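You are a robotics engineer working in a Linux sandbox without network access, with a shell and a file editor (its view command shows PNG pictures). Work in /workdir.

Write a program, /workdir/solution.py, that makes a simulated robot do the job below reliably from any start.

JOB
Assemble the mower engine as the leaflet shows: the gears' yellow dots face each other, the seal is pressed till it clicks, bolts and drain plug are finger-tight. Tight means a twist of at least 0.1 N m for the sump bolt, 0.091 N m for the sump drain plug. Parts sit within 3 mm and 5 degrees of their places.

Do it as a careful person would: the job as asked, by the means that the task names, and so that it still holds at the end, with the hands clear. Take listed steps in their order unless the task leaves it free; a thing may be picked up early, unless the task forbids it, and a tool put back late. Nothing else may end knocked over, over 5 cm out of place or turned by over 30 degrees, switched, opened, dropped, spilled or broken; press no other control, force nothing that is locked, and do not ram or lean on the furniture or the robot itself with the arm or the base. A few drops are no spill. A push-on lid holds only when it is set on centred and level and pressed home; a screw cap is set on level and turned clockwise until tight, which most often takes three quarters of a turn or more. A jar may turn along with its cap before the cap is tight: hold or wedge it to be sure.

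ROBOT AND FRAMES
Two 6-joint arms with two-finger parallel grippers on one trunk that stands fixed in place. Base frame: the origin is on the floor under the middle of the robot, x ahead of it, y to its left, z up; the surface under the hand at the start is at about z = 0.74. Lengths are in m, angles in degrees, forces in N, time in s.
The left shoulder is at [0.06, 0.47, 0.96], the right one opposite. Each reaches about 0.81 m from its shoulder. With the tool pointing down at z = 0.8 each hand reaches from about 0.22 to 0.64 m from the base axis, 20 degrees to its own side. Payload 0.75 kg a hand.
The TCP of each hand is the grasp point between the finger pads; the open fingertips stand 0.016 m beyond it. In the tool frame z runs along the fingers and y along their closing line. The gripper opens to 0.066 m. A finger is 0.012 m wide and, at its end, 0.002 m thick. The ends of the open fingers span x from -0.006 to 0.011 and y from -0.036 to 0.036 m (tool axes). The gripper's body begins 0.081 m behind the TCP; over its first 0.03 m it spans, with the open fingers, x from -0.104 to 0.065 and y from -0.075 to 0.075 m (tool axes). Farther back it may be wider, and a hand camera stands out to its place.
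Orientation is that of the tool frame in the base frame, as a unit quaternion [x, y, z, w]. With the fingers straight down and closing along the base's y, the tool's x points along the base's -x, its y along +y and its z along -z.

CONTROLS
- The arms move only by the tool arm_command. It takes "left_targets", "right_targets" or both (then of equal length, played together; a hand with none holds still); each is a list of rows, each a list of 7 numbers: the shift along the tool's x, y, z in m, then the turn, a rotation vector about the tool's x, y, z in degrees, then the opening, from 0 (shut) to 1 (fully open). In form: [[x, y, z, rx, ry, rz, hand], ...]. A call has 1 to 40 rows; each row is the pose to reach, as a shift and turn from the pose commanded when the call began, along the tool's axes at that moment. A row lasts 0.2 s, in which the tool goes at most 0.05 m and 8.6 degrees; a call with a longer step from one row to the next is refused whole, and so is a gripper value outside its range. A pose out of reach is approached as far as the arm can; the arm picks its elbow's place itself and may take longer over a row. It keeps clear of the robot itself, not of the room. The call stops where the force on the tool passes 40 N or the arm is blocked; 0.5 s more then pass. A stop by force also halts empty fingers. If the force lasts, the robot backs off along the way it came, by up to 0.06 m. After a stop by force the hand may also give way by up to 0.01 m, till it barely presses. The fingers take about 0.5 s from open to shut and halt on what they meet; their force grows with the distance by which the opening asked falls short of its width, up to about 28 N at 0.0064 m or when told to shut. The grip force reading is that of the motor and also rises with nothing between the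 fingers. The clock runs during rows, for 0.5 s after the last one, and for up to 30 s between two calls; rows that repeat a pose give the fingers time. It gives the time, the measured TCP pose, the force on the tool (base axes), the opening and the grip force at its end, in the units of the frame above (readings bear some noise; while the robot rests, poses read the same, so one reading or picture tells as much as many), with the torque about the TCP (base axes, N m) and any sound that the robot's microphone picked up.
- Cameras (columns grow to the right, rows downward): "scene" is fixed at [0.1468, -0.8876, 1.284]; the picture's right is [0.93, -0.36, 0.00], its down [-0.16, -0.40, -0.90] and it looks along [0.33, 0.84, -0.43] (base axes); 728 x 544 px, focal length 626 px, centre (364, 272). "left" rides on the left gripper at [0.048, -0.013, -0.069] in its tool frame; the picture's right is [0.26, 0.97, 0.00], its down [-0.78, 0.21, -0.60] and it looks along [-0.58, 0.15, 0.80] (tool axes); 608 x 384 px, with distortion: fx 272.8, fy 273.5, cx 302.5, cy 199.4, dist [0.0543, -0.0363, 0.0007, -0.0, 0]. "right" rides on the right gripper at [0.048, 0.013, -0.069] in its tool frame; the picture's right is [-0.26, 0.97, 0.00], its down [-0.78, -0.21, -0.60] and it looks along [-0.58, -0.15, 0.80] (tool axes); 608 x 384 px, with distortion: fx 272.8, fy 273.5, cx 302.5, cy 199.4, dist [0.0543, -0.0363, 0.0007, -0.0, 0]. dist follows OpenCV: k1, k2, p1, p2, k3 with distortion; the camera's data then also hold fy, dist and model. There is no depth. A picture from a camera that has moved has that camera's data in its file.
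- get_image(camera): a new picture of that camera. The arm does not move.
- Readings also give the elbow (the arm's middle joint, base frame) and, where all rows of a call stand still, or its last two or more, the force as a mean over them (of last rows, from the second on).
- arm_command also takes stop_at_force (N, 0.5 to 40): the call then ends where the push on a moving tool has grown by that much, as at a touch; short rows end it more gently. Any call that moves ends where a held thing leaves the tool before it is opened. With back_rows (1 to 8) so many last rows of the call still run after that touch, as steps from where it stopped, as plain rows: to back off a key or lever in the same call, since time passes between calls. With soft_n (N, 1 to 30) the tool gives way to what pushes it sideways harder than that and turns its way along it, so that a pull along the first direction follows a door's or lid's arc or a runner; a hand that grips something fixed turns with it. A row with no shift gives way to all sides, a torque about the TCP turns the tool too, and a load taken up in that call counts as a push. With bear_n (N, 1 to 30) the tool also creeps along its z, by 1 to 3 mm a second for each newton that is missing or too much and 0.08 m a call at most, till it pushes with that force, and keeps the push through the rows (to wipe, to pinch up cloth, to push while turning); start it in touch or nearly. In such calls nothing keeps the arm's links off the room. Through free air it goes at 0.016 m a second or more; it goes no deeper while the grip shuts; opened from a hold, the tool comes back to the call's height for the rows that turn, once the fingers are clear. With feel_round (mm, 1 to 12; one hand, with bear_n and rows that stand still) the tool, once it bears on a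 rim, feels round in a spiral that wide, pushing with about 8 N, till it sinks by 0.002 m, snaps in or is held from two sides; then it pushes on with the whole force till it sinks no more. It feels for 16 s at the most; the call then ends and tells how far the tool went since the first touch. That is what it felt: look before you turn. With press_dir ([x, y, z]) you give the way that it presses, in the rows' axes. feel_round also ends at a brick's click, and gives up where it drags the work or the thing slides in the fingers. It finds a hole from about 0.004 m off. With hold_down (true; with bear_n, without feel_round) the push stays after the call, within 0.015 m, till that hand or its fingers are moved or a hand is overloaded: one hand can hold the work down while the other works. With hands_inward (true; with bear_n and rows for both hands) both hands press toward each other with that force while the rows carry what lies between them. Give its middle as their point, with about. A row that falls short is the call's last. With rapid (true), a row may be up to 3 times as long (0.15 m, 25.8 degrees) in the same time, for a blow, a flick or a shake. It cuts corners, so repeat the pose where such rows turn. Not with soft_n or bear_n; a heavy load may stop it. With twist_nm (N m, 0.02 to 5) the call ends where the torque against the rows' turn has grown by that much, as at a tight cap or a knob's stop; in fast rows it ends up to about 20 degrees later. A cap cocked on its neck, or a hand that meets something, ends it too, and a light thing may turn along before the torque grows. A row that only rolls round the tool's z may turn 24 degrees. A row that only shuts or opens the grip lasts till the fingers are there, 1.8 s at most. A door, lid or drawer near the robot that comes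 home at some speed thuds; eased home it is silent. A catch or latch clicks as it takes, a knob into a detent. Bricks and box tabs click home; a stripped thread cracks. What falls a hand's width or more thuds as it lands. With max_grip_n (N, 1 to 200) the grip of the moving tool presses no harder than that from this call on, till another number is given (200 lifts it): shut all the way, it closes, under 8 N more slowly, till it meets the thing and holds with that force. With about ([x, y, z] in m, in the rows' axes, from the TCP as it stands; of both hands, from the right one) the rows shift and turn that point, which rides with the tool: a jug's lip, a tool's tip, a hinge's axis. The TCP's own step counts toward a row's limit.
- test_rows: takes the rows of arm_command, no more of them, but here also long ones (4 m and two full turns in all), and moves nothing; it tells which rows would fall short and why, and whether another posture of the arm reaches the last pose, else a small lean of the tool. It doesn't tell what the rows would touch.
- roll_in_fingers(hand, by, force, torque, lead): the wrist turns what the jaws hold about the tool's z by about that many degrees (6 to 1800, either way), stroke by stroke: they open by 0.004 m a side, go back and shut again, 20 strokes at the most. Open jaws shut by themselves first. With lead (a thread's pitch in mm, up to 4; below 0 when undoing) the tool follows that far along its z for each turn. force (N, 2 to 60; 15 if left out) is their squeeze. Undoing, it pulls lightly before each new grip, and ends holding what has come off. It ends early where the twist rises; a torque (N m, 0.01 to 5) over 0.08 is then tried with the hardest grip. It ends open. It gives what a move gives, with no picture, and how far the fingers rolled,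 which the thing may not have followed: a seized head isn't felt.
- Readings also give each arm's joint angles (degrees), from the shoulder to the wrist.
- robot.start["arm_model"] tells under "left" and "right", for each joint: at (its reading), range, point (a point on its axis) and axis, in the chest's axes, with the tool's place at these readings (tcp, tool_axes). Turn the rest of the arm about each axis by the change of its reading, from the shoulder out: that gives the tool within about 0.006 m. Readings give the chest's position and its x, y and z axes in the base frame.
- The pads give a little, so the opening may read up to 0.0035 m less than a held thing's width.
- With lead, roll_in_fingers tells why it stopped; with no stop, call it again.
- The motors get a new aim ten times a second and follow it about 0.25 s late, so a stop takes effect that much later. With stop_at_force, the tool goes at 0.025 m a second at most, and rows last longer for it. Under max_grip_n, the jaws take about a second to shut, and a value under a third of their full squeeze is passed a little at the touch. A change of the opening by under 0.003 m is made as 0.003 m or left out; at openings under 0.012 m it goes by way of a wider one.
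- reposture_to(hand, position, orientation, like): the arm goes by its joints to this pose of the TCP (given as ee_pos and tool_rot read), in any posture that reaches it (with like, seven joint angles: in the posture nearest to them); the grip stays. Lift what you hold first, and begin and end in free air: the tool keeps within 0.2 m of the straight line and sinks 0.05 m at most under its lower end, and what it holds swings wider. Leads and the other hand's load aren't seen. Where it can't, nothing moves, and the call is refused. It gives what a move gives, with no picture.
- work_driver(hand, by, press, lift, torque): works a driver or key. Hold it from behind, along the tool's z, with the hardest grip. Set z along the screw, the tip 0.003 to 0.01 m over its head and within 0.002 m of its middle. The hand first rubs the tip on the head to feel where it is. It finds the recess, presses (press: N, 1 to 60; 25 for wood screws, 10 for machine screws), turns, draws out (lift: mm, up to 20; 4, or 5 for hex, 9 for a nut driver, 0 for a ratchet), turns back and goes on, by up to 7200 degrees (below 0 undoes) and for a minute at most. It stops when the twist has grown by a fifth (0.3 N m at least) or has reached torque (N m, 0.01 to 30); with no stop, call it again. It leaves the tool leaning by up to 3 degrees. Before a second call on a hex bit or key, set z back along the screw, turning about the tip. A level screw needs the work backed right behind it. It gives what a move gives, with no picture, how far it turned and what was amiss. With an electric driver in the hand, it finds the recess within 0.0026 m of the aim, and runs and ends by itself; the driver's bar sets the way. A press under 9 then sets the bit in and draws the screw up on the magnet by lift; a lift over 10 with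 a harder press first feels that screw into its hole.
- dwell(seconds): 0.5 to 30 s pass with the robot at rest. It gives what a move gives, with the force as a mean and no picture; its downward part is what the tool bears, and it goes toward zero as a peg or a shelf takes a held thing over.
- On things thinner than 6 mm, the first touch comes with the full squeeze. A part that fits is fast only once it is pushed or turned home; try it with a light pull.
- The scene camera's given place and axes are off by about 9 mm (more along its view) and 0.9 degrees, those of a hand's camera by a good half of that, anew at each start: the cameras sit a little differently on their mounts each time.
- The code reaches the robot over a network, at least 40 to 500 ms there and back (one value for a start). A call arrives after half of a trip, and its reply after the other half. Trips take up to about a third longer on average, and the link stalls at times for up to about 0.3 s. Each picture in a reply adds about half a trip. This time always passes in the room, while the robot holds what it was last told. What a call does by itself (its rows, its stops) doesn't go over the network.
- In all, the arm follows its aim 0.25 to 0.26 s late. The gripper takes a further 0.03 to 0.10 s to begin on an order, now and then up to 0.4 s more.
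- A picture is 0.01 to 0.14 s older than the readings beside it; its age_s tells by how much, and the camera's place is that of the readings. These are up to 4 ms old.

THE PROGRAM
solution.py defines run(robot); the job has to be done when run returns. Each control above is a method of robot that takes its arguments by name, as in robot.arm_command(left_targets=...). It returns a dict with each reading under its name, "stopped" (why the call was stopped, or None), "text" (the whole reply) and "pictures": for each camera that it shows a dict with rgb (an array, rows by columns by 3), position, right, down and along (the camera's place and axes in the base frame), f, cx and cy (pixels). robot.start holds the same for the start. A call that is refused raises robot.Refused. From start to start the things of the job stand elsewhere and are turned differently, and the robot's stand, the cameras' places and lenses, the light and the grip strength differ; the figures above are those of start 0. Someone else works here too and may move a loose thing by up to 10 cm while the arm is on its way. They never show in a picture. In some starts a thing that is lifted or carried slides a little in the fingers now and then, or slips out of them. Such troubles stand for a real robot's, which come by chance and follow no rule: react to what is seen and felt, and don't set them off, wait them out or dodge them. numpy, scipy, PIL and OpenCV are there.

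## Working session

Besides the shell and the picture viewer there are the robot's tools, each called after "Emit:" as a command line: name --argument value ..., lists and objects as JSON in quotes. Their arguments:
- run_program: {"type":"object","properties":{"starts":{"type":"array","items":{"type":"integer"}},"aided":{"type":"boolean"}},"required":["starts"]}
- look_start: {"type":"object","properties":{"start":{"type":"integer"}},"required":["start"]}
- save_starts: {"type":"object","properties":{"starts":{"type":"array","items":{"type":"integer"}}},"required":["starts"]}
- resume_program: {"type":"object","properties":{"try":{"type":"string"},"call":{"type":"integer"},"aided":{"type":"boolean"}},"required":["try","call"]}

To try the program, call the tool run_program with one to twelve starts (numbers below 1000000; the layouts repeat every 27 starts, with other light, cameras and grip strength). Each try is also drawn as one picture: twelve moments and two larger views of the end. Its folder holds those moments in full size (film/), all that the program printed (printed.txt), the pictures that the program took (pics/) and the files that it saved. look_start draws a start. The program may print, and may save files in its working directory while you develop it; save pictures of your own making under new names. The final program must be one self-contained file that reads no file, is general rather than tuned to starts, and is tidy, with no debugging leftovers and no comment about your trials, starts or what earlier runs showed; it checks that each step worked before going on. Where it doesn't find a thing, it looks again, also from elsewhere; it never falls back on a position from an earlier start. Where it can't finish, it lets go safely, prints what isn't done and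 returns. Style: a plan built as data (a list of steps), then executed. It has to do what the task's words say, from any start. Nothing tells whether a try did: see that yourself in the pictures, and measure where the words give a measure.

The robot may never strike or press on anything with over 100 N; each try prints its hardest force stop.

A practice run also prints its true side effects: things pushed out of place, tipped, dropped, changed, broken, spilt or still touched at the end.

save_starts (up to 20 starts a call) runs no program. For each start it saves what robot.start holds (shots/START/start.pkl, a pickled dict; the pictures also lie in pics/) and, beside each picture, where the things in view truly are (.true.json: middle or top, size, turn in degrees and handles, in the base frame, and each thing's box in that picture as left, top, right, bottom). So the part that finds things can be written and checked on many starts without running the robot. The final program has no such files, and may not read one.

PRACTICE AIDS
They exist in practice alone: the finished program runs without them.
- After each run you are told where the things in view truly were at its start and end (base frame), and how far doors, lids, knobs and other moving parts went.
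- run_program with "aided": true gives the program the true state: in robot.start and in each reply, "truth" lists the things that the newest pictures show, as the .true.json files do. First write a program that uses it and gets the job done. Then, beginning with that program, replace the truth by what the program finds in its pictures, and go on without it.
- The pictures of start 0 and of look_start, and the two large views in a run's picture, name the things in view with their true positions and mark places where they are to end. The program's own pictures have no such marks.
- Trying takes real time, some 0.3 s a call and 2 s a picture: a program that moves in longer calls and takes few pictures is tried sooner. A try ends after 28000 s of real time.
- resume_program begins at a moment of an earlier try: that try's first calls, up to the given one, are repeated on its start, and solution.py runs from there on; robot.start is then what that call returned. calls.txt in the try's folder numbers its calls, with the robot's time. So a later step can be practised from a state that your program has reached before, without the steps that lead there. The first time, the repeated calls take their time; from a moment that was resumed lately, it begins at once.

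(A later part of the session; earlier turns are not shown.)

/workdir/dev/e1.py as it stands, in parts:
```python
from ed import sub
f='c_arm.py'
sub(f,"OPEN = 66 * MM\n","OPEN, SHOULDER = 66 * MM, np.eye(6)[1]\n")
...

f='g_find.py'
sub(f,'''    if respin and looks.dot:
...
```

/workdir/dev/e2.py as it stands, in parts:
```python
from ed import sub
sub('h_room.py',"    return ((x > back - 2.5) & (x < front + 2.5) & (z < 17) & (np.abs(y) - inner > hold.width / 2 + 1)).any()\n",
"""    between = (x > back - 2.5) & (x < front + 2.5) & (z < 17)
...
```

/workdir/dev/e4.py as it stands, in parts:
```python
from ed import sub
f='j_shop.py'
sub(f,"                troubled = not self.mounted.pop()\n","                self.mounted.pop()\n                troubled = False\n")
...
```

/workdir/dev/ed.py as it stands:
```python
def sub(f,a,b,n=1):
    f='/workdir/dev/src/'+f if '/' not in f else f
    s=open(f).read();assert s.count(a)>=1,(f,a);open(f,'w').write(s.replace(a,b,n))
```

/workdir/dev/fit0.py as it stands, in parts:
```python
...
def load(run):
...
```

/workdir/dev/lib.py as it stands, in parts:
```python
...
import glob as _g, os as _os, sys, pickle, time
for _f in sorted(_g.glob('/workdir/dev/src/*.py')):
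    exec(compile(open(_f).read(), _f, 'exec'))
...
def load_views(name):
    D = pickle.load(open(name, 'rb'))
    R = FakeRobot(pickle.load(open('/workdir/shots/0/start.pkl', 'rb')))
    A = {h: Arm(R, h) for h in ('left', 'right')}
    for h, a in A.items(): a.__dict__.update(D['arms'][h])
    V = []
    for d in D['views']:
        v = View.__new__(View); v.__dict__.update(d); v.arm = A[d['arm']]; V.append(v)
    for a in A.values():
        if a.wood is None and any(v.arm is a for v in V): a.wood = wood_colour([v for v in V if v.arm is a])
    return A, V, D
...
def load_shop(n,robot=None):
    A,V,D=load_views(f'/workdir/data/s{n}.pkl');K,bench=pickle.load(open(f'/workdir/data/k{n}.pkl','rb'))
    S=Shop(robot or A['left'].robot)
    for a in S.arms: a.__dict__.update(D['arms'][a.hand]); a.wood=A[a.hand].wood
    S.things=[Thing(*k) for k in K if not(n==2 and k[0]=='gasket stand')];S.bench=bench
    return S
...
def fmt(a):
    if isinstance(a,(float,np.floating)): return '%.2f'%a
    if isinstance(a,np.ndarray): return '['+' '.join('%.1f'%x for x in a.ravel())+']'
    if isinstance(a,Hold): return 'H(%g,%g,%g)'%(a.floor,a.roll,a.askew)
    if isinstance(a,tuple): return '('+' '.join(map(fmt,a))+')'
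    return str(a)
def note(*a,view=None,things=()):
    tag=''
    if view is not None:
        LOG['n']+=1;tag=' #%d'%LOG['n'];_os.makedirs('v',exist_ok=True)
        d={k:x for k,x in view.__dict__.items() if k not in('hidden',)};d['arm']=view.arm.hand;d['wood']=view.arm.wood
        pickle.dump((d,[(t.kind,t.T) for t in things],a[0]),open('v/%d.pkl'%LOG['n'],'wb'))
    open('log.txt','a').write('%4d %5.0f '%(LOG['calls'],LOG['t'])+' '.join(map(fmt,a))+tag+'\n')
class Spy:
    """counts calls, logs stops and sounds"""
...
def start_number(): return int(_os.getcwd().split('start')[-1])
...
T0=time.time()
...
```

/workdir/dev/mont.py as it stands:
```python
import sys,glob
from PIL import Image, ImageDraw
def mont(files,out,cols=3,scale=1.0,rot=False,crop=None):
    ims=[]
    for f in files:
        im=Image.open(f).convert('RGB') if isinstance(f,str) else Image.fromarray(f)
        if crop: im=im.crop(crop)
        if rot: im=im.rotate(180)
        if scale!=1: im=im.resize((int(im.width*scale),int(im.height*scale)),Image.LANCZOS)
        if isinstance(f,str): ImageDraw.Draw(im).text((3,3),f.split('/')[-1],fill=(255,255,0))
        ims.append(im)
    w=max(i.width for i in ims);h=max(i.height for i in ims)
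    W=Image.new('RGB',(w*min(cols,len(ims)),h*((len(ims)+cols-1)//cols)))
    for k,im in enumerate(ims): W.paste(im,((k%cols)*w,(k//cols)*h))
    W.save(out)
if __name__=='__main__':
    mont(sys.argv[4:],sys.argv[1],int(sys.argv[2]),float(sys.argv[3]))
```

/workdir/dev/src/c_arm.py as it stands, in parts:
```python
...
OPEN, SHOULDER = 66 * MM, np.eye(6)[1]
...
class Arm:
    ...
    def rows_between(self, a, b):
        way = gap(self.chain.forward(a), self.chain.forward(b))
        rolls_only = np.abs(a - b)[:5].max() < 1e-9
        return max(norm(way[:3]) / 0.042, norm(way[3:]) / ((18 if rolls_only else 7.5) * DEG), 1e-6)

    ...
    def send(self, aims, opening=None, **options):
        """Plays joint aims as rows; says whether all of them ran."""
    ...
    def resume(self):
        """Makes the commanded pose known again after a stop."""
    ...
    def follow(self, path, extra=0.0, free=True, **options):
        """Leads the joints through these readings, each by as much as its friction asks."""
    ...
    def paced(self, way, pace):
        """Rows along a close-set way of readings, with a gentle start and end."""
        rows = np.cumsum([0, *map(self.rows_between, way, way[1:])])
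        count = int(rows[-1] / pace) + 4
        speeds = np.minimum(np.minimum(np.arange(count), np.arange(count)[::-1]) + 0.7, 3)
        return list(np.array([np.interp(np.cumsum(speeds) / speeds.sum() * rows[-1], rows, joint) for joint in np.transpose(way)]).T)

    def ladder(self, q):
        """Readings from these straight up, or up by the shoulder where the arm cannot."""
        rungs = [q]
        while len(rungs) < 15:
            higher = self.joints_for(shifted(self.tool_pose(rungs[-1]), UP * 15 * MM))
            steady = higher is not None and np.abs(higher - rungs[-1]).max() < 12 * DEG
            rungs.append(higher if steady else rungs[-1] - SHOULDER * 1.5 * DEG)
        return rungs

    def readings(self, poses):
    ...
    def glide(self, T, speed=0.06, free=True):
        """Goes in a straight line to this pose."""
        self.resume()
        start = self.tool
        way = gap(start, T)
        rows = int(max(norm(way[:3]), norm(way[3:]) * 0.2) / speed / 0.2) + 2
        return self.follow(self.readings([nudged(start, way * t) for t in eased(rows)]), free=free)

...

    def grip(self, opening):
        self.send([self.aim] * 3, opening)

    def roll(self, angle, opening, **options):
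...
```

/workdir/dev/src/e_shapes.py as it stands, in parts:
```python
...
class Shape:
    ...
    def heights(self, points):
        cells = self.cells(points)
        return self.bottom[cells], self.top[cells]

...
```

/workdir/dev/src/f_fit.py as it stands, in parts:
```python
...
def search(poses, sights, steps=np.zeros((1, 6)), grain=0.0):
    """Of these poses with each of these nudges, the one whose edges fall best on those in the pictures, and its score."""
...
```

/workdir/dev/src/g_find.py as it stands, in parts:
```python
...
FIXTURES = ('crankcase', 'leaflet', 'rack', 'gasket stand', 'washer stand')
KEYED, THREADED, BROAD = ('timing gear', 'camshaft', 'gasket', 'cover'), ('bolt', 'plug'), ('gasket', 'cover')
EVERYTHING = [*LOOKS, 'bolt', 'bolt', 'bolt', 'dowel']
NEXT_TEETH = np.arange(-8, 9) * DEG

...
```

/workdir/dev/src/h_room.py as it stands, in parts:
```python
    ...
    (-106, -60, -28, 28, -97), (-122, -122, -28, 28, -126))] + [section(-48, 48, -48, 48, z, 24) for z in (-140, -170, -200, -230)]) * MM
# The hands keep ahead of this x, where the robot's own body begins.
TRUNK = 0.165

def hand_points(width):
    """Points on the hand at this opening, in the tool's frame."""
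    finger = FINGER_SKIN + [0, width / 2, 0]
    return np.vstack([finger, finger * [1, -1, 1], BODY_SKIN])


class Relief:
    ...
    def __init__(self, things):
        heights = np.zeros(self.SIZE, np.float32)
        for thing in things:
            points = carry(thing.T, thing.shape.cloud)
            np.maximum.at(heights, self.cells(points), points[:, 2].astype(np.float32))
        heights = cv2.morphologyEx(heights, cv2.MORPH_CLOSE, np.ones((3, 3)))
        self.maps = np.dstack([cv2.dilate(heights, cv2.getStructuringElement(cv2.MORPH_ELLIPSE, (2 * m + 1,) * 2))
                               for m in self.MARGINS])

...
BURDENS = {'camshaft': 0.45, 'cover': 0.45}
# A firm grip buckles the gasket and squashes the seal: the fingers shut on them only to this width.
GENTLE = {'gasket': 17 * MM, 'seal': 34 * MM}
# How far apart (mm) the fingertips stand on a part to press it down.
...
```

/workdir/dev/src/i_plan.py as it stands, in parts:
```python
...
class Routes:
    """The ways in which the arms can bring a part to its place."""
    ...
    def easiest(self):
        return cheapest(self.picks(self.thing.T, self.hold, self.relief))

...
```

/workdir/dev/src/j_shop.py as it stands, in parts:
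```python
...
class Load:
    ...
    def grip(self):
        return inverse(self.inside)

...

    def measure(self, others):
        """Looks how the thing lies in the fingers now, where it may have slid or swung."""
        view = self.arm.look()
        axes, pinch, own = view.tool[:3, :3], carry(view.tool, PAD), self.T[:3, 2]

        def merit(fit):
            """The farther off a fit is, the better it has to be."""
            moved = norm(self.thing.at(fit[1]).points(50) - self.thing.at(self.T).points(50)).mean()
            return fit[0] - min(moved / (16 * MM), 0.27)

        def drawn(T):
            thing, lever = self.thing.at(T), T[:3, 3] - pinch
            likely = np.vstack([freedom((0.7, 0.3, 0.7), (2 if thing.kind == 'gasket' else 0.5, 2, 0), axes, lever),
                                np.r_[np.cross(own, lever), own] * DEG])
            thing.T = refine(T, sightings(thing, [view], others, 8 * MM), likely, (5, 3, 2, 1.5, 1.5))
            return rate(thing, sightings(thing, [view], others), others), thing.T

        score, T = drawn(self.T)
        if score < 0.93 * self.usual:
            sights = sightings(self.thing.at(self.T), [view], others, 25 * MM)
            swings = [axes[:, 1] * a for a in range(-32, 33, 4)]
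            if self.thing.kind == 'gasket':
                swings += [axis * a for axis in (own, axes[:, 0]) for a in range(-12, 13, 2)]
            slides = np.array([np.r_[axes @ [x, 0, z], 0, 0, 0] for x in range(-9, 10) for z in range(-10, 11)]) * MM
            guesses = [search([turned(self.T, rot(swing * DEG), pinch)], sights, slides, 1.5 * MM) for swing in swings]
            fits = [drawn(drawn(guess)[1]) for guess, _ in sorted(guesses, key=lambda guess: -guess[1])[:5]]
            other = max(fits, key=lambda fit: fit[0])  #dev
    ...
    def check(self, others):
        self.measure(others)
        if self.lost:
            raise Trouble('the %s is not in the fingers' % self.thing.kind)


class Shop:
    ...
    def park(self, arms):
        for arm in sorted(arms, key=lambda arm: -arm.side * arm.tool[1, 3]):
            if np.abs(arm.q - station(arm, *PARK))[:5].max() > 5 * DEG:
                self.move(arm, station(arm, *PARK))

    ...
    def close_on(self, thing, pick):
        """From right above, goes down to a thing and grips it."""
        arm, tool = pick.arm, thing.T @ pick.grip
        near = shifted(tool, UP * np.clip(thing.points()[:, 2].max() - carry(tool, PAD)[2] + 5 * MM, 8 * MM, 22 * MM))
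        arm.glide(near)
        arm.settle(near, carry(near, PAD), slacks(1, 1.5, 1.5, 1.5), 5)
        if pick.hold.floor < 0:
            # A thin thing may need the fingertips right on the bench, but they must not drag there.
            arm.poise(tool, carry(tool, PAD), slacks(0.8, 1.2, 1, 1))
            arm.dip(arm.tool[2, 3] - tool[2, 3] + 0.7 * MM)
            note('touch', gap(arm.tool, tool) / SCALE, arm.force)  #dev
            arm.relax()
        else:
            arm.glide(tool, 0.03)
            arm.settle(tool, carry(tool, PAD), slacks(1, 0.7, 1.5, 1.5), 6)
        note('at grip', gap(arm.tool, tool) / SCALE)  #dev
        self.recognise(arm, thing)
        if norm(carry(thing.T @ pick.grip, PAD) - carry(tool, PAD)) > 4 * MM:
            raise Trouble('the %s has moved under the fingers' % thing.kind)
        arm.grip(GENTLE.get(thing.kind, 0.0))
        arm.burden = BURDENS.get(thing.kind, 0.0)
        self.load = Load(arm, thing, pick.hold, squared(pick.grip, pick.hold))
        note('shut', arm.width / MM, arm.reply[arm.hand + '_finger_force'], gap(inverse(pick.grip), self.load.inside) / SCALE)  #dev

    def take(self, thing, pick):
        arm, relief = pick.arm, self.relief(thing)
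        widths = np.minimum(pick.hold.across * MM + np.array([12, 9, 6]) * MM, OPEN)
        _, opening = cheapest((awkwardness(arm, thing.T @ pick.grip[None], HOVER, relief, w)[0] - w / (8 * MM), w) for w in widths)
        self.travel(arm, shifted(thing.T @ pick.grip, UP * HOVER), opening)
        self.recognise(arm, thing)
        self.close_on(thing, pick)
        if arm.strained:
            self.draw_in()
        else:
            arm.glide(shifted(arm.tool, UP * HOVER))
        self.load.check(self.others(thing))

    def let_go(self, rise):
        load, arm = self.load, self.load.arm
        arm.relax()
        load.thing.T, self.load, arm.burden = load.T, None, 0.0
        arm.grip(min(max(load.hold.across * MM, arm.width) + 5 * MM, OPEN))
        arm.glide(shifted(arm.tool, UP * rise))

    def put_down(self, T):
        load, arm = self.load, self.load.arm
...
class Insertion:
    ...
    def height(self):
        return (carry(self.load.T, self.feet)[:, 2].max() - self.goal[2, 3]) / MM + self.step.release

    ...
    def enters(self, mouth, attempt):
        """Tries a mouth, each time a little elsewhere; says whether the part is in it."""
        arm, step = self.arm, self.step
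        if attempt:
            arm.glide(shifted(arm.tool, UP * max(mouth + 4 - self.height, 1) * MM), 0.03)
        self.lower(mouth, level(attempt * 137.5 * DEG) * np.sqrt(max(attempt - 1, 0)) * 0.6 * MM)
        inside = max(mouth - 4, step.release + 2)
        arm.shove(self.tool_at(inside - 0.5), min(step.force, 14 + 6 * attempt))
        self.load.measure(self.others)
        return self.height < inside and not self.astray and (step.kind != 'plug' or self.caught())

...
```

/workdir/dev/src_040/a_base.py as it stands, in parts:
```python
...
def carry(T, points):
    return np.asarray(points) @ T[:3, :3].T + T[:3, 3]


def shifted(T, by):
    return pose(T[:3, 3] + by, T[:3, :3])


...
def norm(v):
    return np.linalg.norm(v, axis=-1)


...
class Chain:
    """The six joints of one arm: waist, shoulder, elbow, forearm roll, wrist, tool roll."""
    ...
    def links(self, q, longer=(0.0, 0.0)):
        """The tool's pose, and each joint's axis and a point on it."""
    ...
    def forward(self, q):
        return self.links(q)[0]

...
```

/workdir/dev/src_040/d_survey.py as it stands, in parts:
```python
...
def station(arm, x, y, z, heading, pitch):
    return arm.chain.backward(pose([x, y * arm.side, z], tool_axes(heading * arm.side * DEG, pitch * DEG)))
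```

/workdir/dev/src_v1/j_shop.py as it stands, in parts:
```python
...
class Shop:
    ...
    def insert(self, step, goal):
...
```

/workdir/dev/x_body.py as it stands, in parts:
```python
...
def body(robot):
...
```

```bash
cd /workdir/dev; cat x_body.py; cat > /tmp/a.py <<'E'
import sys; sys.path.insert(0,'/workdir/dev')
from lib import *
D=pickle.load(open('/workdir/runs/042_start2/body.pkl','rb'));print(len(D))
import re
print(Counter(re.sub(r'[-0-9.]+','N',t[:260]) for h,w,t in D).most_common(6))
E
OMP_NUM_THREADS=1 python /tmp/a.py
```

```text
from lib import *
def body(robot):
    S=load_shop(start_number(),Spy(robot));rng=np.random.default_rng(start_number());out=[]
    for a in S.arms: a.resume(); a.follow(a.paced(np.linspace(a.q,station(a,*PARK),20),1.)+[station(a,*PARK)])
    for a in S.arms:
        q0=station(a,.42,-.25,.98,0,0);S.move(a,q0);a.resume();n=0;t0=time.time()
        while n<260 and time.time()-t0<250:
            p=np.array([rng.uniform(.2,.36),a.side*rng.uniform(-.6,.2),rng.uniform(.755,.95)])
            R=rot_z(rng.uniform(0,7))@rot_y(rng.uniform(0,50)*DEG)@rot_z(rng.uniform(0,7))@np.diag([-1.,1,-1])
            q=a.chain.backward(pose(p,R))
            if a.chain.leeway(q)<2*DEG: continue
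            way=a.aim+(q-a.aim)*(np.linspace(0,1,31)[1:,None]**.6);back=inverse(a.chain.forward(a.aim))
            rows=[[*map(float,T[:3,3]),*map(float,rotvec(T[:3,:3])/DEG),1.] for T in [back@a.chain.forward(x) for x in way]]
            try: r=robot.test_rows(**{a.hand+'_targets':rows})
            except robot.Refused as e: out.append((a.hand,way,'REF '+str(e)));n+=1;continue
            out.append((a.hand,way,r['text']));n+=1
        S.move(a,station(a,*PARK))
    pickle.dump(out,open('body.pkl','wb'))
520
[('every row is in reach', 427), ("left hand would fall short: row N (row N: the arm would meet the robot's body; short by N m and N degrees; no clear posture reaches the last pose from here; it does with the tool turned by [N, N, N] degrees about the base axes)", 7), ("right hand would fall short: row N, N, N (row N: the arm would meet the robot's body; short by N m and N degrees; no clear posture reaches the last pose from here; it does with the tool turned by [N, N, N] degrees about the base axes)", 7), ('right hand would fall short: row N, N, N, N, N, N, N, N (row N: joint N at its end (N is at the shoulder); short by N m and N degrees; another posture of the arm reaches the last pose)', 7), ("right hand would fall short: row N (row N: the arm would meet the robot's body; short by N m and N degrees; no clear posture reaches the last pose from here; it does with the tool turned by [N, N, N] degrees about the base axes)", 5), ('left hand would fall short: row N, N, N, N, N (row N: joint N at its end (N is at the shoulder); short by N m and N degrees; another posture of the arm reaches the last pose)', 4)]
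```

```bash
cd /workdir/dev; cat > /tmp/a.py <<'E'
import sys; sys.path.insert(0,'/workdir/dev')
from lib import *
D=pickle.load(open('/workdir/runs/042_start2/body.pkl','rb'))
import re
print(Counter(re.sub(r'.*?\(row \d+: ([^;]*);.*',r'\1',t) for h,w,t in D).most_common(9))
C={h:Chain(s,np.array([.06,-.47*s,.96])) for h,s in(('left',-1),('right',1))}
def feat(h,q):
    T,ax,p=C[h].links(q);B=carry(T,BODY_SKIN);i=B[:,0].argmin()
    return B[i],BODY_SKIN[i],p[3],T[:3,3]
for h,w,t in D:
    if "body" in t:
        k=int(re.search(r'\(row (\d+)',t).group(1))-1;b,s,wr,tcp=feat(h,w[k]);b0=feat(h,w[k-1])[0]
        print(h[0],k,fmt(b/MM),'prev x %.0f'%(b0[0]/MM),'skin',fmt(s/MM),'wrist',fmt(wr/MM))
ok=[(h,q) for h,w,t in D if t.startswith('every') for q in w[10:]]
F=np.array([np.r_[feat(h,q)[0],feat(h,q)[2]] for h,q in ok])
for lo in np.arange(0,.6,.05):
    k=(np.abs(F[:,1])>lo)&(np.abs(F[:,1])<=lo+.05);print('%.2f'%lo,k.sum(),F[k][F[k,0].argmin()]/MM)
E
OMP_NUM_THREADS=1 python /tmp/a.py | sed 's/\.[0-9]\([] ]\)/\1/g' | cut -c1-400
```

```text
[('every row is in reach', 427), ('joint 6 at its end (1 is at the shoulder)', 45), ("the arm would meet the robot's body", 40), ('joint 2 at its end (1 is at the shoulder)', 4), ('joint 4 at its end (1 is at the shoulder)', 2), ("the arm can't take that pose from this posture", 1), ('the arm is stretched', 1)]
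l 29 [151 439 1003] prev x 159 skin [48 -48 -230] wrist [219 462 984]
l 27 [152 328 853] prev x 158 skin [67 -28 -88] wrist [230 346 959]
l 29 [122 109 944] prev x 127 skin [-38 -78 -92] wrist [195 189 1030]
l 26 [143 497 908] prev x 154 skin [-122 28 -126] wrist [265 476 984]
l 28 [68 157 908] prev x 73 skin [-122 28 -126] wrist [174 183 1004]
l 29 [168 -5 889] prev x 174 skin [32 -78 -92] wrist [283 2 962]
l 29 [148 525 878] prev x 156 skin [-38 78 -92] wrist [216 504 996]
l 26 [47 249 953] prev x 53 skin [48 48 -230] wrist [117 227 966]
l 28 [214 258 875] prev x 218 skin [-20 -78 -79] wrist [357 267 897]
l 28 [150 487 899] prev x 157 skin [20 -78 -79] wrist [240 437 1001]
l 26 [159 479 882] prev x 166 skin [32 78 -92] wrist [241 500 989]
l 29 [79 -9 951] prev x 86 skin [48 48 -230] wrist [144 19 973]
l 29 [85 4 894] prev x 91 skin [-122 -28 -126] wrist [212 21 963]
l 24 [143 -49 851] prev x 153 skin [-38 -78 -92] wrist [208 -65 972]
l 26 [153 377 886] prev x 158 skin [32 -78 -92] wrist [248 312 959]
l 24 [121 147 923] prev x 129 skin [-48 -48 -230] wrist [194 154 938]
l 24 [139 525 863] prev x 151 skin [-122 28 -126] wrist [238 541 968]
l 27 [109 22 1038] prev x 118 skin [-48 -48 -230] wrist [167 67 1027]
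l 21 [70 146 942] prev x 78 skin [-48 -48 -230] wrist [139 138 969]
l 22 [99 68 991] prev x 108 skin [-48 -48 -230] wrist [172 80 989]
r 28 [89 17 911] prev x 97 skin [-122 28 -126] wrist [207 -15 988]
r 29 [52 -458 973] prev x 57 skin [-122 28 -126] wrist [147 -434 1080]
r 29 [143 77 1013] prev x 152 skin [-122 28 -126] wrist [256 -12 1026]
r 27 [167 -154 820] prev x 172 skin [-38 78 -92] wrist [245 -95 919]
r 27 [151 71 853] prev x 159 skin [-38 78 -92] wrist [218 21 963]
r 27 [125 -337 984] prev x 131 skin [48 -48 -230] wrist [197 -322 969]
r 27 [111 -643 859] prev x 123 skin [-122 -28 -126] wrist [213 -633 962]
r 29 [45 -556 1042] prev x 53 skin [48 48 -230] wrist [109 -593 1034]
r 26 [158 -301 875] prev x 165 skin [-38 78 -92] wrist [246 -342 974]
r 27 [151 -153 878] prev x 155 skin [32 -78 -92] wrist [230 -172 987]
r 28 [139 -332 910] prev x 144 skin [67 -28 -88] wrist [216 -328 1019]
r 25 [156 -165 897] prev x 161 skin [20 78 -79] wrist [253 -124 997]
r 29 [82 89 1043] prev x 92 skin [-48 48 -230] wrist [154 77 1032]
r 27 [124 -330 1004] prev x 130 skin [48 -48 -230] wrist [194 -335 980]
r 28 [138 -458 905] prev x 145 skin [67 -28 -88] wrist [213 -447 1014]
r 25 [147 -437 877] prev x 156 skin [-122 28 -126] wrist [250 -488 967]
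r 27 [160 -42 885] prev x 165 skin [32 78 -92] wrist [261 -122 932]
r 29 [192 -369 865] prev x 196 skin [-20 78 -79] wrist [326 -386 918]
r 23 [149 -216 880] prev x 155 skin [32 -78 -92] wrist [227 -208 992]
r 27 [164 -28 843] prev x 169 skin [32 -78 -92] wrist [244 -80 941]
0.00 670 [  75.76   49.48 1023.37  193.82   23.37 1103.88]
0.05 827 [  71.73  -94.48 1042.99  144.66  -97.07 1057.16]
0.10 772 [  57.48 -128.89 1081.03  123.36  -94.48 1082.21]
0.15 915 [  84   169.08 1045.43  146.91  209  1048.75]
0.20 754 [  79  -249.89 1014.56  136.48 -288.98 1041.55]
0.25 722 [  47.93 -294.59  994.63  111.75 -316.51 1025 ]
0.30 883 [  42.85 -303   991.12  107.49 -322.21 1022.87]
0.35 746 [  89.03 -391.03 1062.96  157.45 -368.74 1081.61]
0.40 740 [ 131.44 -401.68  981   212.24 -400.95 1091.76]
0.45 685 [  82.07  473.42 1163.21  139   519.23 1151.36]
0.50 444 [  99.69  524.95 1110.84  172.45  517.19 1097.71]
0.55 231 [  55   555.62 1134.32  116.73  513  1130.37]
```

```bash
cd /workdir/dev; cat > /tmp/a.py <<'E'
import sys; sys.path.insert(0,'/workdir/dev')
from lib import *
D=pickle.load(open('/workdir/runs/042_start2/body.pkl','rb'))
import re
C={h:Chain(s,np.array([.06,-.47*s,.96])) for h,s in(('left',-1),('right',1))}
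for h,w,t in D:
    if "body" in t:
        k=int(re.search(r'\(row (\d+)',t).group(1))-1;T=C[h].forward(w[k]);B=carry(T,BODY_SKIN)
        if B[:,0].min()>.17: print(h,w[k]/DEG,T[:3,3]/MM,T[:3,2],carry(T,hand_points(OPEN))[:,0].min())
    if 'joint' in t or 'pose from' in t or 'stretched' in t:
        k=int(re.search(r'\(row (\d+)',t).group(1))-1
        if 'joint 6' not in t or np.random.rand()<.2: print(h[0],k,w[k]/DEG,re.sub(r'.*?\(row \d+: ([^;]*);.*',r'\1',t)[:22])
ok=np.array([q for h,w,t in D if t.startswith('every') for q in w]);print(ok.min(0)/DEG,ok.max(0)/DEG)
print(pickle.load(open('/workdir/shots/0/start.pkl','rb'))['arm_model']['left'])
E
OMP_NUM_THREADS=1 python /tmp/a.py | cut -c1-900
```

```text
l 29 [  2.74  -2.61 160.36 -56.89  34.16  17.88] the arm would meet the
l 26 [  70.45   56.31   50.99  -24.71  111.02 -111.11] joint 6 at its end (1 
l 27 [ 36.01  10.6  150.69   2.02  23.88  29.22] the arm would meet the
l 29 [ 64.25   8.71 127.72  23.75  19.95 -48.54] the arm would meet the
l 26 [ -1.89   3.4  151.35  45.42  50.31  95.41] the arm would meet the
l 28 [ 68.19  12.52 129.3  -17.83  34.82 -99.05] the arm would meet the
l 29 [64.42 47.47 73.79 17.27 72.14 -0.95] the arm would meet the
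l 23 [  57.89   30.79   73.87   -5.22   77.89 -122.33] joint 6 at its end (1 
l 29 [-12.44  -6.51 159.85 -15.38  16.8  112.38] the arm would meet the
l 13 [ 48.66  22.28 117.31 -92.62  49.43 -58.01] the arm can't take tha
l 26 [ 76.72  12.71 142.77 -62.88  47.74 155.04] the arm would meet the
left [ 34.23  36.25 117.32  32.31  68.91 -93.6 ] [210.91 246.88 763.37] [-0.73 -0.11 -0.67] 0.1757133143052411
l 28 [ 34.23  36.25 117.32  32.31  68.91 -93.6 ] the arm would meet the
l 28 [  68.7    63.22   32.04  -17.16   95.5  -112.14] joint 2 at its end (1 
l 28 [ 10.18  -4.17 155.09 -27.13  41.22 -52.18] the arm would meet the
l 29 [  68.17   65.96   24.5    15.29   90.66 -115.59] joint 2 at its end (1 
l 26 [ -9.37  -0.71 155.47  -2.18  25.9   75.66] the arm would meet the
l 29 [ 79.38  36.74  92.88 -33.14  85.85 160.07] the arm would meet the
l 29 [  71.26   40.13   88.4    37.58   23.2  -139.96] the arm would meet the
l 24 [ 74.48  54.21  58.19 -13.65  87.72 -18.54] the arm would meet the
l 26 [ 39.88  14.14 143.41 -29.63  59.41  -3.48] the arm would meet the
l 24 [ 66.93  27.67 122.22 -60.87  42.09 -12.45] the arm would meet the
l 24 [-21.75   6.44 154.27  66.21  28.2   75.  ] the arm would meet the
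l 27 [ 75.02  24.3  102.88 -18.46  57.42 -10.87] the arm would meet the
l 21 [ 76.55  22.19 122.85 -70.56  45.92  -8.  ] the arm would meet the
l 22 [ 73.92  27.32 106.92 -31.21  49.38 -31.66] the arm would meet the
l 21 [  68.51   19.28  104.17  -22.05   69.58 -104.55] joint 6 at its end (1 
l 25 [  60.44   57.79   54.46   39.87   72.1  -137.73] joint 2 at its end (1 
l 20 [  71.29   48.24   52.18  -27.35   80.   -106.09] the arm is stretched
r 28 [ 72.    37.92  86.87  -0.02  41.3  -88.05] the arm would meet the
r 13 [ 48.63   6.94 123.66 -66.71  43.29 -89.49] joint 6 at its end (1 
r 29 [  22.39  -46.48  162.08  -17.64   50.86 -141.21] the arm would meet the
r 29 [ 66.78  37.31  79.49  28.58  51.39 -80.36] the arm would meet the
r 27 [ 63.7   38.68 103.69 -20.92  75.37 -27.63] the arm would meet the
r 24 [  2.2    3.34 153.97 125.13  32.56  65.13] joint 4 at its end (1 
r 22 [  56.49   34.41   66.12   14.79   91.55 -127.39] joint 6 at its end (1 
r 23 [  53.83   42.39   67.92    1.52   70.34 -127.16] joint 6 at its end (1 
r 27 [  26.81   -8.14  123.38    1.32   49.61 -155.92] joint 6 at its end (1 
r 22 [  64.18   51.33   60.77   -5.52   90.81 -115.1 ] joint 6 at its end (1 
r 22 [  55.08   32.56   68.88    9.21   72.46 -129.88] joint 6 at its end (1 
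r 27 [ 72.17  47.08  74.43  -5.68  38.46 -30.11] the arm would meet the
r 27 [ 47.06   6.9  152.46 -40.22  15.05 117.51] the arm would meet the
r 27 [-46.71  11.29 147.84  33.54  50.04  61.19] the arm would meet the
r 29 [ -68.02  -23.69  162.22   41.96   51.08 -105.71] the arm would meet the
r 26 [  52.02   60.47   49.08   23.68   79.76 -135.55] joint 2 at its end (1 
r 18 [ 59.06  25.06  98.7  -39.95  50.75 -97.46] joint 6 at its end (1 
r 26 [ 34.46   8.37 147.43  15.89  25.12 -74.87] the arm would meet the
r 27 [ 60.2   19.45 122.16  -2.57  38.99 145.05] the arm would meet the
r 28 [ 42.17  -4.43 148.95  -3.46  40.9   72.22] the arm would meet the
r 18 [  59.25   13.55  122.12 -105.41   28.77  -30.23] joint 4 at its end (1 
r 25 [ 60.74  25.04 109.17   1.52  62.38 -26.4 ] the arm would meet the
r 29 [ 80.19  49.18  55.86 -17.51  68.65 -37.83] the arm would meet the
r 27 [ 45.03   2.66 154.39 127.48  19.7  -15.32] the arm would meet the
r 28 [  8.2  -12.98 159.84  -4.9   35.14  31.03] the arm would meet the
r 25 [ -5.47   6.5  154.58  83.08  37.49 109.29] the arm would meet the
r 27 [ 59.92  34.96 107.9   79.18  31.41 -60.45] the arm would meet the
right [  17.43   26.02  135.82   44.58   58.43 -146.29] [ 211.66 -297.21  781.08] [-0.57  0.45 -0.69] 0.1760829840771759
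r 29 [  17.43   26.02  135.82   44.58   58.43 -146.29] the arm would meet the
r 23 [ 57.42  14.69 129.23  -7.81  37.17 130.07] the arm would meet the
r 27 [ 64.59  37.15 100.55  54.71  15.94  74.31] the arm would meet the
[ -60.93  -59.05   30.15  -77.32   11.49 -158.15] [ 81.51  66.16 160.57 130.57 116.1  165.16]
{'at': [64.66, 41.61, 0.0, 34.93, -0.01, 104.55, 64.34], 'range': [[-175.0, 175.0], [-104.0, 70.0], [0.0, 0.0], [2.0, 178.0], [-175.0, 175.0], [-105.0, 126.0], [-175.0, 175.0]], 'point': [[0.06, 0.47, -0.0481], [0.06, 0.47, 0.0], [0.06, 0.47, 0.0], [0.1643, 0.2497, 0.1848], [0.2476, 0.0739, 0.2313], [0.2892, -0.014, 0.2546], [0.2884, -0.0122, 0.1499]], 'axis': [[0.0, 0.0, -1.0], [0.9038, 0.428, 0.0], [0.0, 0.0, 0.0], [0.9038, 0.428, 0.0], [-0.4162, 0.8789, -0.2328], [0.9038, 0.428, 0.0002], [0.0079, -0.0173, 0.9998]], 'slides': [False, False, False, False, False, False, False], 'tcp': [0.2877, -0.0105, 0.0549], 'tool_axes': [[-1.0, 0.0047, 0.0072], [0.0049, 0.9998, 0.0173], [-0.0071, 0.0173, -0.9998]]}
```

```bash
cd /workdir/dev; cp -r src src_042; cat ed.py; python - <<'E'
from ed import sub
sub('c_arm.py','''        return max(norm(way[:3]) / 0.042, norm(way[3:]) / ((18 if rolls_only else 7.5) * DEG), 1e-6)''',
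'''        return max(norm(way[:3]) / 0.042, norm(way[3:]) / ((18 if rolls_only else 7.5) * DEG), np.abs(a - b).max() / (18 * DEG), 1e-6)''')
sub('c_arm.py','''            steady = higher is not None and np.abs(higher - rungs[-1]).max() < 12 * DEG
            rungs.append(higher if steady else rungs[-1] - SHOULDER * 1.5 * DEG)
        return rungs
''','''            steady = higher is not None and np.abs(higher - rungs[-1]).max() < 12 * DEG and higher[2] > min(rungs[-1][2], 28 * DEG)
            rungs.append(higher if steady else rungs[-1] - SHOULDER * 1.5 * DEG)
        return rungs

    def lift(self, rise):
        self.resume()
        self.follow(self.paced(self.ladder(self.q)[:int(rise / (15 * MM) + 1.8)], 0.25))
''')
sub('c_arm.py','''    def grip(self, opening):
        self.send([self.aim] * 3, opening)
''','''    def grip(self, opening, **options):
        self.send([self.aim] * 3, opening, **options)
''')
sub('h_room.py','''# The hands keep ahead of this x, where the robot's own body begins.
TRUNK = 0.165''','''# The robot's own body reaches to this x, up to this height.
TRUNK, TRUNK_TOP = 0.168, 0.97''')
sub('h_room.py','''        heights = np.zeros(self.SIZE, np.float32)
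        for thing''','''        heights = np.zeros(self.SIZE, np.float32)
        heights[:round((TRUNK - self.CORNER[0]) / MM) - 6] = TRUNK_TOP
        for thing''')
sub('g_find.py','''KEYED, THREADED, BROAD = ('timing gear', 'camshaft', 'gasket', 'cover'), ('bolt', 'plug'), ('gasket', 'cover')
''','''KEYED, THREADED, BROAD = ('timing gear', 'camshaft', 'gasket', 'cover'), ('bolt', 'plug'), ('gasket', 'cover')
SLIM = ('sleeve', 'dowel', 'bolt', 'plug')
''')
sub('j_shop.py','''    def measure(self, others):
        """Looks how the thing lies in the fingers now, where it may have slid or swung."""''','''    def measure(self, others, doubt=0.93):
        """Looks how the thing lies in the fingers; under this share of its usual score, also whether it has slid or swung."""''')
sub('j_shop.py','if score < 0.93 * self.usual:','if score < doubt * self.usual:')
sub('j_shop.py','''        arm.grip(GENTLE.get(thing.kind, 0.0))
''','''        arm.grip(GENTLE.get(thing.kind, 0.0), max_grip_n=SOFT if thing.kind in GENTLE else FIRM)
''')
sub('j_shop.py','''            arm.glide(shifted(arm.tool, UP * HOVER))
        self.load.check''','''            arm.lift(HOVER)
        self.load.check''')
sub('j_shop.py','''        arm.glide(shifted(arm.tool, UP * rise))

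    def put_down''','''        arm.lift(rise)
        if load.thing.kind in GENTLE:
            arm.grip(arm.opening, max_grip_n=FIRM)

    def put_down''')
sub('h_room.py','''# A firm grip buckles the gasket and squashes the seal: the fingers shut on them only to this width.
GENTLE = {'gasket': 17 * MM, 'seal': 34 * MM}''','''# A firm grip buckles the gasket and squashes the seal: the fingers shut on them only to this width, with a soft limit (N).
GENTLE, SOFT, FIRM = {'gasket': 17 * MM, 'seal': 34 * MM}, 4, 200''')
sub('j_shop.py','''            arm.glide(shifted(arm.tool, UP * max(mouth + 4 - self.height, 1) * MM), 0.03)
''','''            arm.glide(shifted(arm.tool, UP * max(mouth + 5 - self.height, 1) * MM), 0.03)
            if step.kind in SLIM:
                self.load.check(self.others)
''')
sub('j_shop.py','''        self.load.measure(self.others)
        return self.height < inside''','''        # The edges of a hole are easily taken for those of a slim part in it.
        self.load.measure(self.others, 0.4 if step.kind in SLIM and not self.astray else 0.93)
        return self.height < inside''')
E
cat > x_soft.py <<'E'
from lib import *
import lib
def soft(robot):
    n=start_number();S=load_shop(n,Spy(robot));lib.SOFT={0:200,1:4,2:3,3:4,4:4,5:6,6:2,7:3}[n]
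    for a in S.arms: a.resume(); a.follow(a.paced(np.linspace(a.q,station(a,*PARK),20),1.)+[station(a,*PARK)])
    for k in (15,8):
        step=PLAN[k];t=[t for t in S.things if t.kind==step.kind][0];T0=t.T.copy()
        S.take(t,Routes(S,step,t).easiest());a=S.load.arm
        for j in range(2):
            a.resume();a.send([a.aim+np.array([3-6*j,0,0,0,0,0])*DEG*x for x in (.3,.6,1)],stop_at_force=.5)
            note('after stop',a.width/MM,a.reply[a.hand+'_finger_force'])
        S.put_down(T0)
        a.grip(0.);note('shut empty',a.width/MM,a.reply[a.hand+'_finger_force']);a.grip(OPEN)
    S.park(S.arms)
E
./sol.sh 'import x_soft; x_soft.soft(robot)'
```

```text
def sub(f,a,b,n=1):
    f='/workdir/dev/src/'+f if '/' not in f else f
    s=open(f).read();assert s.count(a)>=1,(f,a);open(f,'w').write(s.replace(a,b,n))
```

Emit:
run_program --starts '[0,1,2,3,5,6]' --aided true

```text
start 0: the program ran to its end; ended at 85 s after 60 calls; force stops 0; side effects: none; picture: runs/043_start0/film.png
truly, at the start (base frame, m): timing gear middle [0.321, -0.13, 0.747], turned 56.0 degrees; camshaft middle [0.602, -0.079, 0.778], turned 105.0 degrees; governor gear middle [0.34, -0.286, 0.749], turned 101.0 degrees; governor sleeve middle [0.498, -0.42, 0.749], turned 20.0 degrees; thrust washer middle [0.413, -0.202, 0.741], turned 61.0 degrees; ball bearing middle [0.447, -0.086, 0.746], turned 23.0 degrees; dowel pin middle [0.307, -0.367, 0.75], turned 51.0 degrees; dowel pin middle [0.368, -0.218, 0.75], turned 77.0 degrees; sump gasket middle [0.4, 0.309, 0.755], turned -119.0 degrees; sump cover middle [0.642, 0.371, 0.76], turned 68.0 degrees; drive pulley middle [0.741, -0.351, 0.751], turned -69.0 degrees; oil seal middle [0.436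, -0.171, 0.744], turned 70.0 degrees; sump drain plug middle [0.39, -0.393, 0.75], turned 127.0 degrees; sump bolt middle [0.679, -0.244, 0.746], turned -24.0 degrees; sump bolt middle [0.322, -0.012, 0.746], turned -134.0 degrees; sump bolt middle [0.65, -0.324, 0.747], turned 106.0 degrees
truly, at the end (base frame, m): timing gear middle [0.321, -0.13, 0.747], turned 56.0 degrees; camshaft middle [0.602, -0.079, 0.778], turned 105.0 degrees; governor gear middle [0.34, -0.286, 0.749], turned 101.0 degrees; governor sleeve middle [0.498, -0.42, 0.749], turned 20.0 degrees; thrust washer middle [0.413, -0.202, 0.741], turned 61.0 degrees; ball bearing middle [0.447, -0.086, 0.746], turned 23.0 degrees; dowel pin middle [0.307, -0.367, 0.75], turned 51.0 degrees; dowel pin middle [0.368, -0.218, 0.75], turned 77.0 degrees; sump gasket middle [0.4, 0.308, 0.755], turned -119.0 degrees; sump cover middle [0.642, 0.371, 0.76], turned 68.0 degrees; drive pulley middle [0.741, -0.351, 0.751], turned -69.0 degrees; oil seal middle [0.435, -0.172, 0.744], turned 70.0 degrees; sump drain plug middle [0.39, -0.393, 0.75], turned 127.0 degrees; sump bolt middle [0.679, -0.244, 0.746], turned -24.0 degrees; sump bolt middle [0.322, -0.012, 0.746], turned -134.0 degrees; sump bolt middle [0.65, -0.324, 0.747], turned 106.0 degrees

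start 1: the program ran to its end; ended at 95 s after 63 calls; force stops 0; side effects: en gasket broken; picture: runs/043_start1/film.png
truly, at the start (base frame, m): timing gear middle [0.268, -0.02, 0.747], turned 146.0 degrees; camshaft middle [0.479, -0.296, 0.783], turned -35.0 degrees; governor gear middle [0.266, -0.188, 0.749], turned 84.0 degrees; governor sleeve middle [0.324, -0.109, 0.749], turned 46.0 degrees; thrust washer middle [0.394, -0.019, 0.741], turned 170.0 degrees; ball bearing middle [0.285, -0.327, 0.746], turned -164.0 degrees; dowel pin middle [0.655, -0.212, 0.75], turned -88.0 degrees; dowel pin middle [0.268, 0.037, 0.75], turned -26.0 degrees; sump gasket middle [0.347, 0.395, 0.755], turned -71.0 degrees; sump cover middle [0.592, 0.433, 0.76], turned 168.0 degrees; drive pulley middle [0.365, -0.357, 0.751], turned -158.0 degrees; oil seal middle [0.258, 0.113, 0.744], turned -28.0 degrees; sump drain plug middle [0.483, -0.041, 0.75], turned -172.0 degrees; sump bolt middle [0.537, -0.012, 0.747], turned -143.0 degrees; sump bolt middle [0.502, 0.209, 0.747], turned -70.0 degrees; sump bolt middle [0.552, 0.061, 0.747], turned 61.0 degrees
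truly, at the end (base frame, m): timing gear middle [0.268, -0.02, 0.747], turned 146.0 degrees; camshaft middle [0.479, -0.296, 0.783], turned -35.0 degrees; governor gear middle [0.266, -0.188, 0.749], turned 84.0 degrees; governor sleeve middle [0.324, -0.109, 0.749], turned 46.0 degrees; thrust washer middle [0.394, -0.019, 0.741], turned 170.0 degrees; ball bearing middle [0.285, -0.327, 0.746], turned -164.0 degrees; dowel pin middle [0.655, -0.212, 0.75], turned -88.0 degrees; dowel pin middle [0.268, 0.037, 0.75], turned -26.0 degrees; sump gasket middle [0.347, 0.395, 0.755], turned -71.0 degrees; sump cover middle [0.592, 0.433, 0.76], turned 168.0 degrees; drive pulley middle [0.365, -0.357, 0.751], turned -158.0 degrees; oil seal middle [0.259, 0.112, 0.744], turned -28.0 degrees; sump drain plug middle [0.483, -0.041, 0.75], turned -172.0 degrees; sump bolt middle [0.537, -0.012, 0.747], turned -143.0 degrees; sump bolt middle [0.552, 0.061, 0.747], turned 61.0 degrees; sump bolt middle [0.584, 0.125, 0.747], turned -57.0 degrees

start 2: the program ran to its end; ended at 80 s after 57 calls; force stops 0; side effects: en gasket broken; picture: runs/043_start2/film.png
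truly, at the start (base frame, m): timing gear middle [0.366, 0.011, 0.747], turned 128.0 degrees; camshaft middle [0.592, -0.572, 0.778], turned 169.0 degrees; governor gear middle [0.492, -0.551, 0.749], turned 103.0 degrees; governor sleeve middle [0.657, -0.268, 0.749], turned -7.0 degrees; thrust washer middle [0.468, -0.425, 0.741], turned -84.0 degrees; ball bearing middle [0.358, -0.104, 0.746], turned 103.0 degrees; dowel pin middle [0.468, -0.319, 0.75], turned 141.0 degrees; dowel pin middle [0.646, -0.129, 0.75], turned -119.0 degrees; sump gasket middle [0.457, 0.203, 0.755], turned -91.0 degrees; sump cover middle [0.669, 0.211, 0.76], turned -73.0 degrees; drive pulley middle [0.403, -0.397, 0.751], turned 83.0 degrees; oil seal middle [0.4, -0.237, 0.744], turned -160.0 degrees; sump drain plug middle [0.379, -0.297, 0.75], turned 109.0 degrees; sump bolt middle [0.71, -0.402, 0.746], turned -1.0 degrees; sump bolt middle [0.363, -0.495, 0.746], turned 129.0 degrees; sump bolt middle [0.511, -0.204, 0.747], turned 164.0 degrees
truly, at the end (base frame, m): timing gear middle [0.366, 0.011, 0.747], turned 128.0 degrees; camshaft middle [0.592, -0.572, 0.778], turned 169.0 degrees; governor gear middle [0.492, -0.551, 0.749], turned 103.0 degrees; governor sleeve middle [0.657, -0.268, 0.749], turned -7.0 degrees; thrust washer middle [0.468, -0.425, 0.741], turned -84.0 degrees; ball bearing middle [0.358, -0.104, 0.746], turned 103.0 degrees; dowel pin middle [0.468, -0.319, 0.75], turned 141.0 degrees; dowel pin middle [0.646, -0.129, 0.75], turned -119.0 degrees; sump gasket middle [0.457, 0.203, 0.755], turned -92.0 degrees; sump cover middle [0.669, 0.211, 0.76], turned -73.0 degrees; drive pulley middle [0.403, -0.397, 0.751], turned 83.0 degrees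; oil seal middle [0.399, -0.237, 0.744], turned -160.0 degrees; sump drain plug middle [0.379, -0.297, 0.75], turned 109.0 degrees; sump bolt middle [0.71, -0.402, 0.746], turned -1.0 degrees; sump bolt middle [0.363, -0.495, 0.746], turned 129.0 degrees; sump bolt middle [0.511, -0.204, 0.747], turned 164.0 degrees

start 3: the program ran to its end; ended at 91 s after 61 calls; force stops 0; side effects: en gasket broken; picture: runs/043_start3/film.png
truly, at the start (base frame, m): timing gear middle [0.431, -0.2, 0.747], turned -153.0 degrees; camshaft middle [0.643, -0.378, 0.778], turned 62.0 degrees; governor gear middle [0.609, -0.122, 0.749], turned 91.0 degrees; governor sleeve middle [0.516, -0.434, 0.749], turned 118.0 degrees; thrust washer middle [0.43, -0.125, 0.741], turned -10.0 degrees; ball bearing middle [0.534, 0.173, 0.746], turned -38.0 degrees; dowel pin middle [0.559, -0.444, 0.75], turned 126.0 degrees; dowel pin middle [0.401, -0.267, 0.75], turned -92.0 degrees; sump gasket middle [0.377, 0.305, 0.755], turned -84.0 degrees; sump cover middle [0.664, 0.33, 0.76], turned -114.0 degrees; drive pulley middle [0.327, -0.439, 0.751], turned 175.0 degrees; oil seal middle [0.317, -0.353, 0.744], turned -114.0 degrees; sump drain plug middle [0.337, -0.234, 0.75], turned 18.0 degrees; sump bolt middle [0.427, -0.329, 0.746], turned -43.0 degrees; sump bolt middle [0.452, 0.155, 0.746], turned -86.0 degrees; sump bolt middle [0.357, -0.162, 0.747], turned -169.0 degrees
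truly, at the end (base frame, m): timing gear middle [0.431, -0.2, 0.747], turned -153.0 degrees; camshaft middle [0.643, -0.378, 0.778], turned 62.0 degrees; governor gear middle [0.609, -0.122, 0.749], turned 91.0 degrees; governor sleeve middle [0.516, -0.434, 0.749], turned 118.0 degrees; thrust washer middle [0.43, -0.125, 0.741], turned -10.0 degrees; ball bearing middle [0.534, 0.173, 0.746], turned -38.0 degrees; dowel pin middle [0.559, -0.444, 0.75], turned 126.0 degrees; dowel pin middle [0.401, -0.267, 0.75], turned -92.0 degrees; sump gasket middle [0.375, 0.305, 0.755], turned -84.0 degrees; sump cover middle [0.664, 0.33, 0.76], turned -114.0 degrees; drive pulley middle [0.327, -0.439, 0.751], turned 175.0 degrees; oil seal middle [0.315, -0.354, 0.744], turned -114.0 degrees; sump drain plug middle [0.337, -0.234, 0.75], turned 18.0 degrees; sump bolt middle [0.427, -0.329, 0.746], turned -43.0 degrees; sump bolt middle [0.357, -0.162, 0.747], turned -169.0 degrees; washer rest middle [0.435, -0.385, 0.746], turned -90.0 degrees

start 5: the program ran to its end; ended at 85 s after 62 calls; force stops 0; side effects: en gasket broken; picture: runs/043_start5/film.png
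truly, at the start (base frame, m): timing gear middle [0.601, -0.142, 0.747], turned 157.0 degrees; camshaft middle [0.554, -0.473, 0.778], turned -76.0 degrees; governor gear middle [0.366, -0.385, 0.749], turned 124.0 degrees; governor sleeve middle [0.312, -0.197, 0.749], turned 48.0 degrees; thrust washer middle [0.361, -0.204, 0.741], turned -53.0 degrees; ball bearing middle [0.326, -0.277, 0.746], turned -65.0 degrees; dowel pin middle [0.531, -0.162, 0.75], turned -13.0 degrees; dowel pin middle [0.451, -0.397, 0.754], turned 94.0 degrees; sump gasket middle [0.414, 0.235, 0.755], turned -125.0 degrees; sump cover middle [0.678, 0.283, 0.76], turned 149.0 degrees; drive pulley middle [0.453, -0.511, 0.751], turned -22.0 degrees; oil seal middle [0.674, -0.373, 0.744], turned 150.0 degrees; sump drain plug middle [0.654, -0.406, 0.75], turned 56.0 degrees; sump bolt middle [0.345, -0.137, 0.746], turned 154.0 degrees; sump bolt middle [0.316, 0.055, 0.747], turned -68.0 degrees; sump bolt middle [0.442, -0.22, 0.747], turned -92.0 degrees
truly, at the end (base frame, m): timing gear middle [0.601, -0.142, 0.747], turned 157.0 degrees; camshaft middle [0.554, -0.473, 0.778], turned -76.0 degrees; governor gear middle [0.366, -0.385, 0.749], turned 124.0 degrees; governor sleeve middle [0.312, -0.197, 0.749], turned 48.0 degrees; thrust washer middle [0.361, -0.204, 0.741], turned -53.0 degrees; ball bearing middle [0.326, -0.277, 0.746], turned -65.0 degrees; dowel pin middle [0.531, -0.162, 0.75], turned -13.0 degrees; dowel pin middle [0.451, -0.397, 0.754], turned 94.0 degrees; sump gasket middle [0.413, 0.235, 0.755], turned -125.0 degrees; sump cover middle [0.678, 0.283, 0.76], turned 149.0 degrees; drive pulley middle [0.453, -0.511, 0.751], turned -22.0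 degrees; oil seal middle [0.674, -0.374, 0.744], turned 150.0 degrees; sump drain plug middle [0.654, -0.406, 0.75], turned 56.0 degrees; sump bolt middle [0.345, -0.137, 0.746], turned 154.0 degrees; sump bolt middle [0.316, 0.055, 0.747], turned -68.0 degrees; sump bolt middle [0.442, -0.22, 0.747], turned -92.0 degrees

start 6: the program ran to its end; ended at 111 s after 63 calls; force stops 0; side effects: none; picture: runs/043_start6/film.png
truly, at the start (base frame, m): timing gear middle [0.278, -0.077, 0.747], turned 128.0 degrees; camshaft middle [0.482, -0.058, 0.778], turned 109.0 degrees; governor gear middle [0.384, -0.101, 0.749], turned -48.0 degrees; governor sleeve middle [0.339, -0.381, 0.749], turned 82.0 degrees; thrust washer middle [0.352, -0.274, 0.741], turned 156.0 degrees; ball bearing middle [0.264, 0.163, 0.746], turned -12.0 degrees; dowel pin middle [0.531, -0.411, 0.75], turned -6.0 degrees; dowel pin middle [0.573, -0.027, 0.75], turned 175.0 degrees; sump gasket middle [0.377, 0.357, 0.755], turned -62.0 degrees; sump cover middle [0.604, 0.337, 0.76], turned -173.0 degrees; drive pulley middle [0.29, -0.349, 0.751], turned 88.0 degrees; oil seal middle [0.703, -0.325, 0.744], turned 109.0 degrees; sump drain plug middle [0.48, -0.41, 0.75], turned 68.0 degrees; sump bolt middle [0.359, -0.421, 0.746], turned -147.0 degrees; sump bolt middle [0.485, -0.364, 0.746], turned -140.0 degrees; sump bolt middle [0.263, -0.151, 0.747], turned -120.0 degrees
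truly, at the end (base frame, m): timing gear middle [0.278, -0.077, 0.747], turned 128.0 degrees; camshaft middle [0.482, -0.058, 0.778], turned 109.0 degrees; governor gear middle [0.384, -0.101, 0.749], turned -48.0 degrees; governor sleeve middle [0.339, -0.381, 0.749], turned 82.0 degrees; thrust washer middle [0.352, -0.274, 0.741], turned 156.0 degrees; ball bearing middle [0.264, 0.163, 0.746], turned -12.0 degrees; dowel pin middle [0.531, -0.411, 0.75], turned -6.0 degrees; dowel pin middle [0.573, -0.027, 0.75], turned 175.0 degrees; sump gasket middle [0.377, 0.358, 0.755], turned -62.0 degrees; sump cover middle [0.604, 0.337, 0.76], turned -173.0 degrees; drive pulley middle [0.29, -0.349, 0.751], turned 88.0 degrees; oil seal middle [0.703, -0.325, 0.744], turned 109.0 degrees; sump drain plug middle [0.48, -0.41, 0.75], turned 68.0 degrees; sump bolt middle [0.359, -0.421, 0.746], turned -147.0 degrees; sump bolt middle [0.485, -0.364, 0.746], turned -140.0 degrees; sump bolt middle [0.263, -0.151, 0.747], turned -120.0 degrees
```

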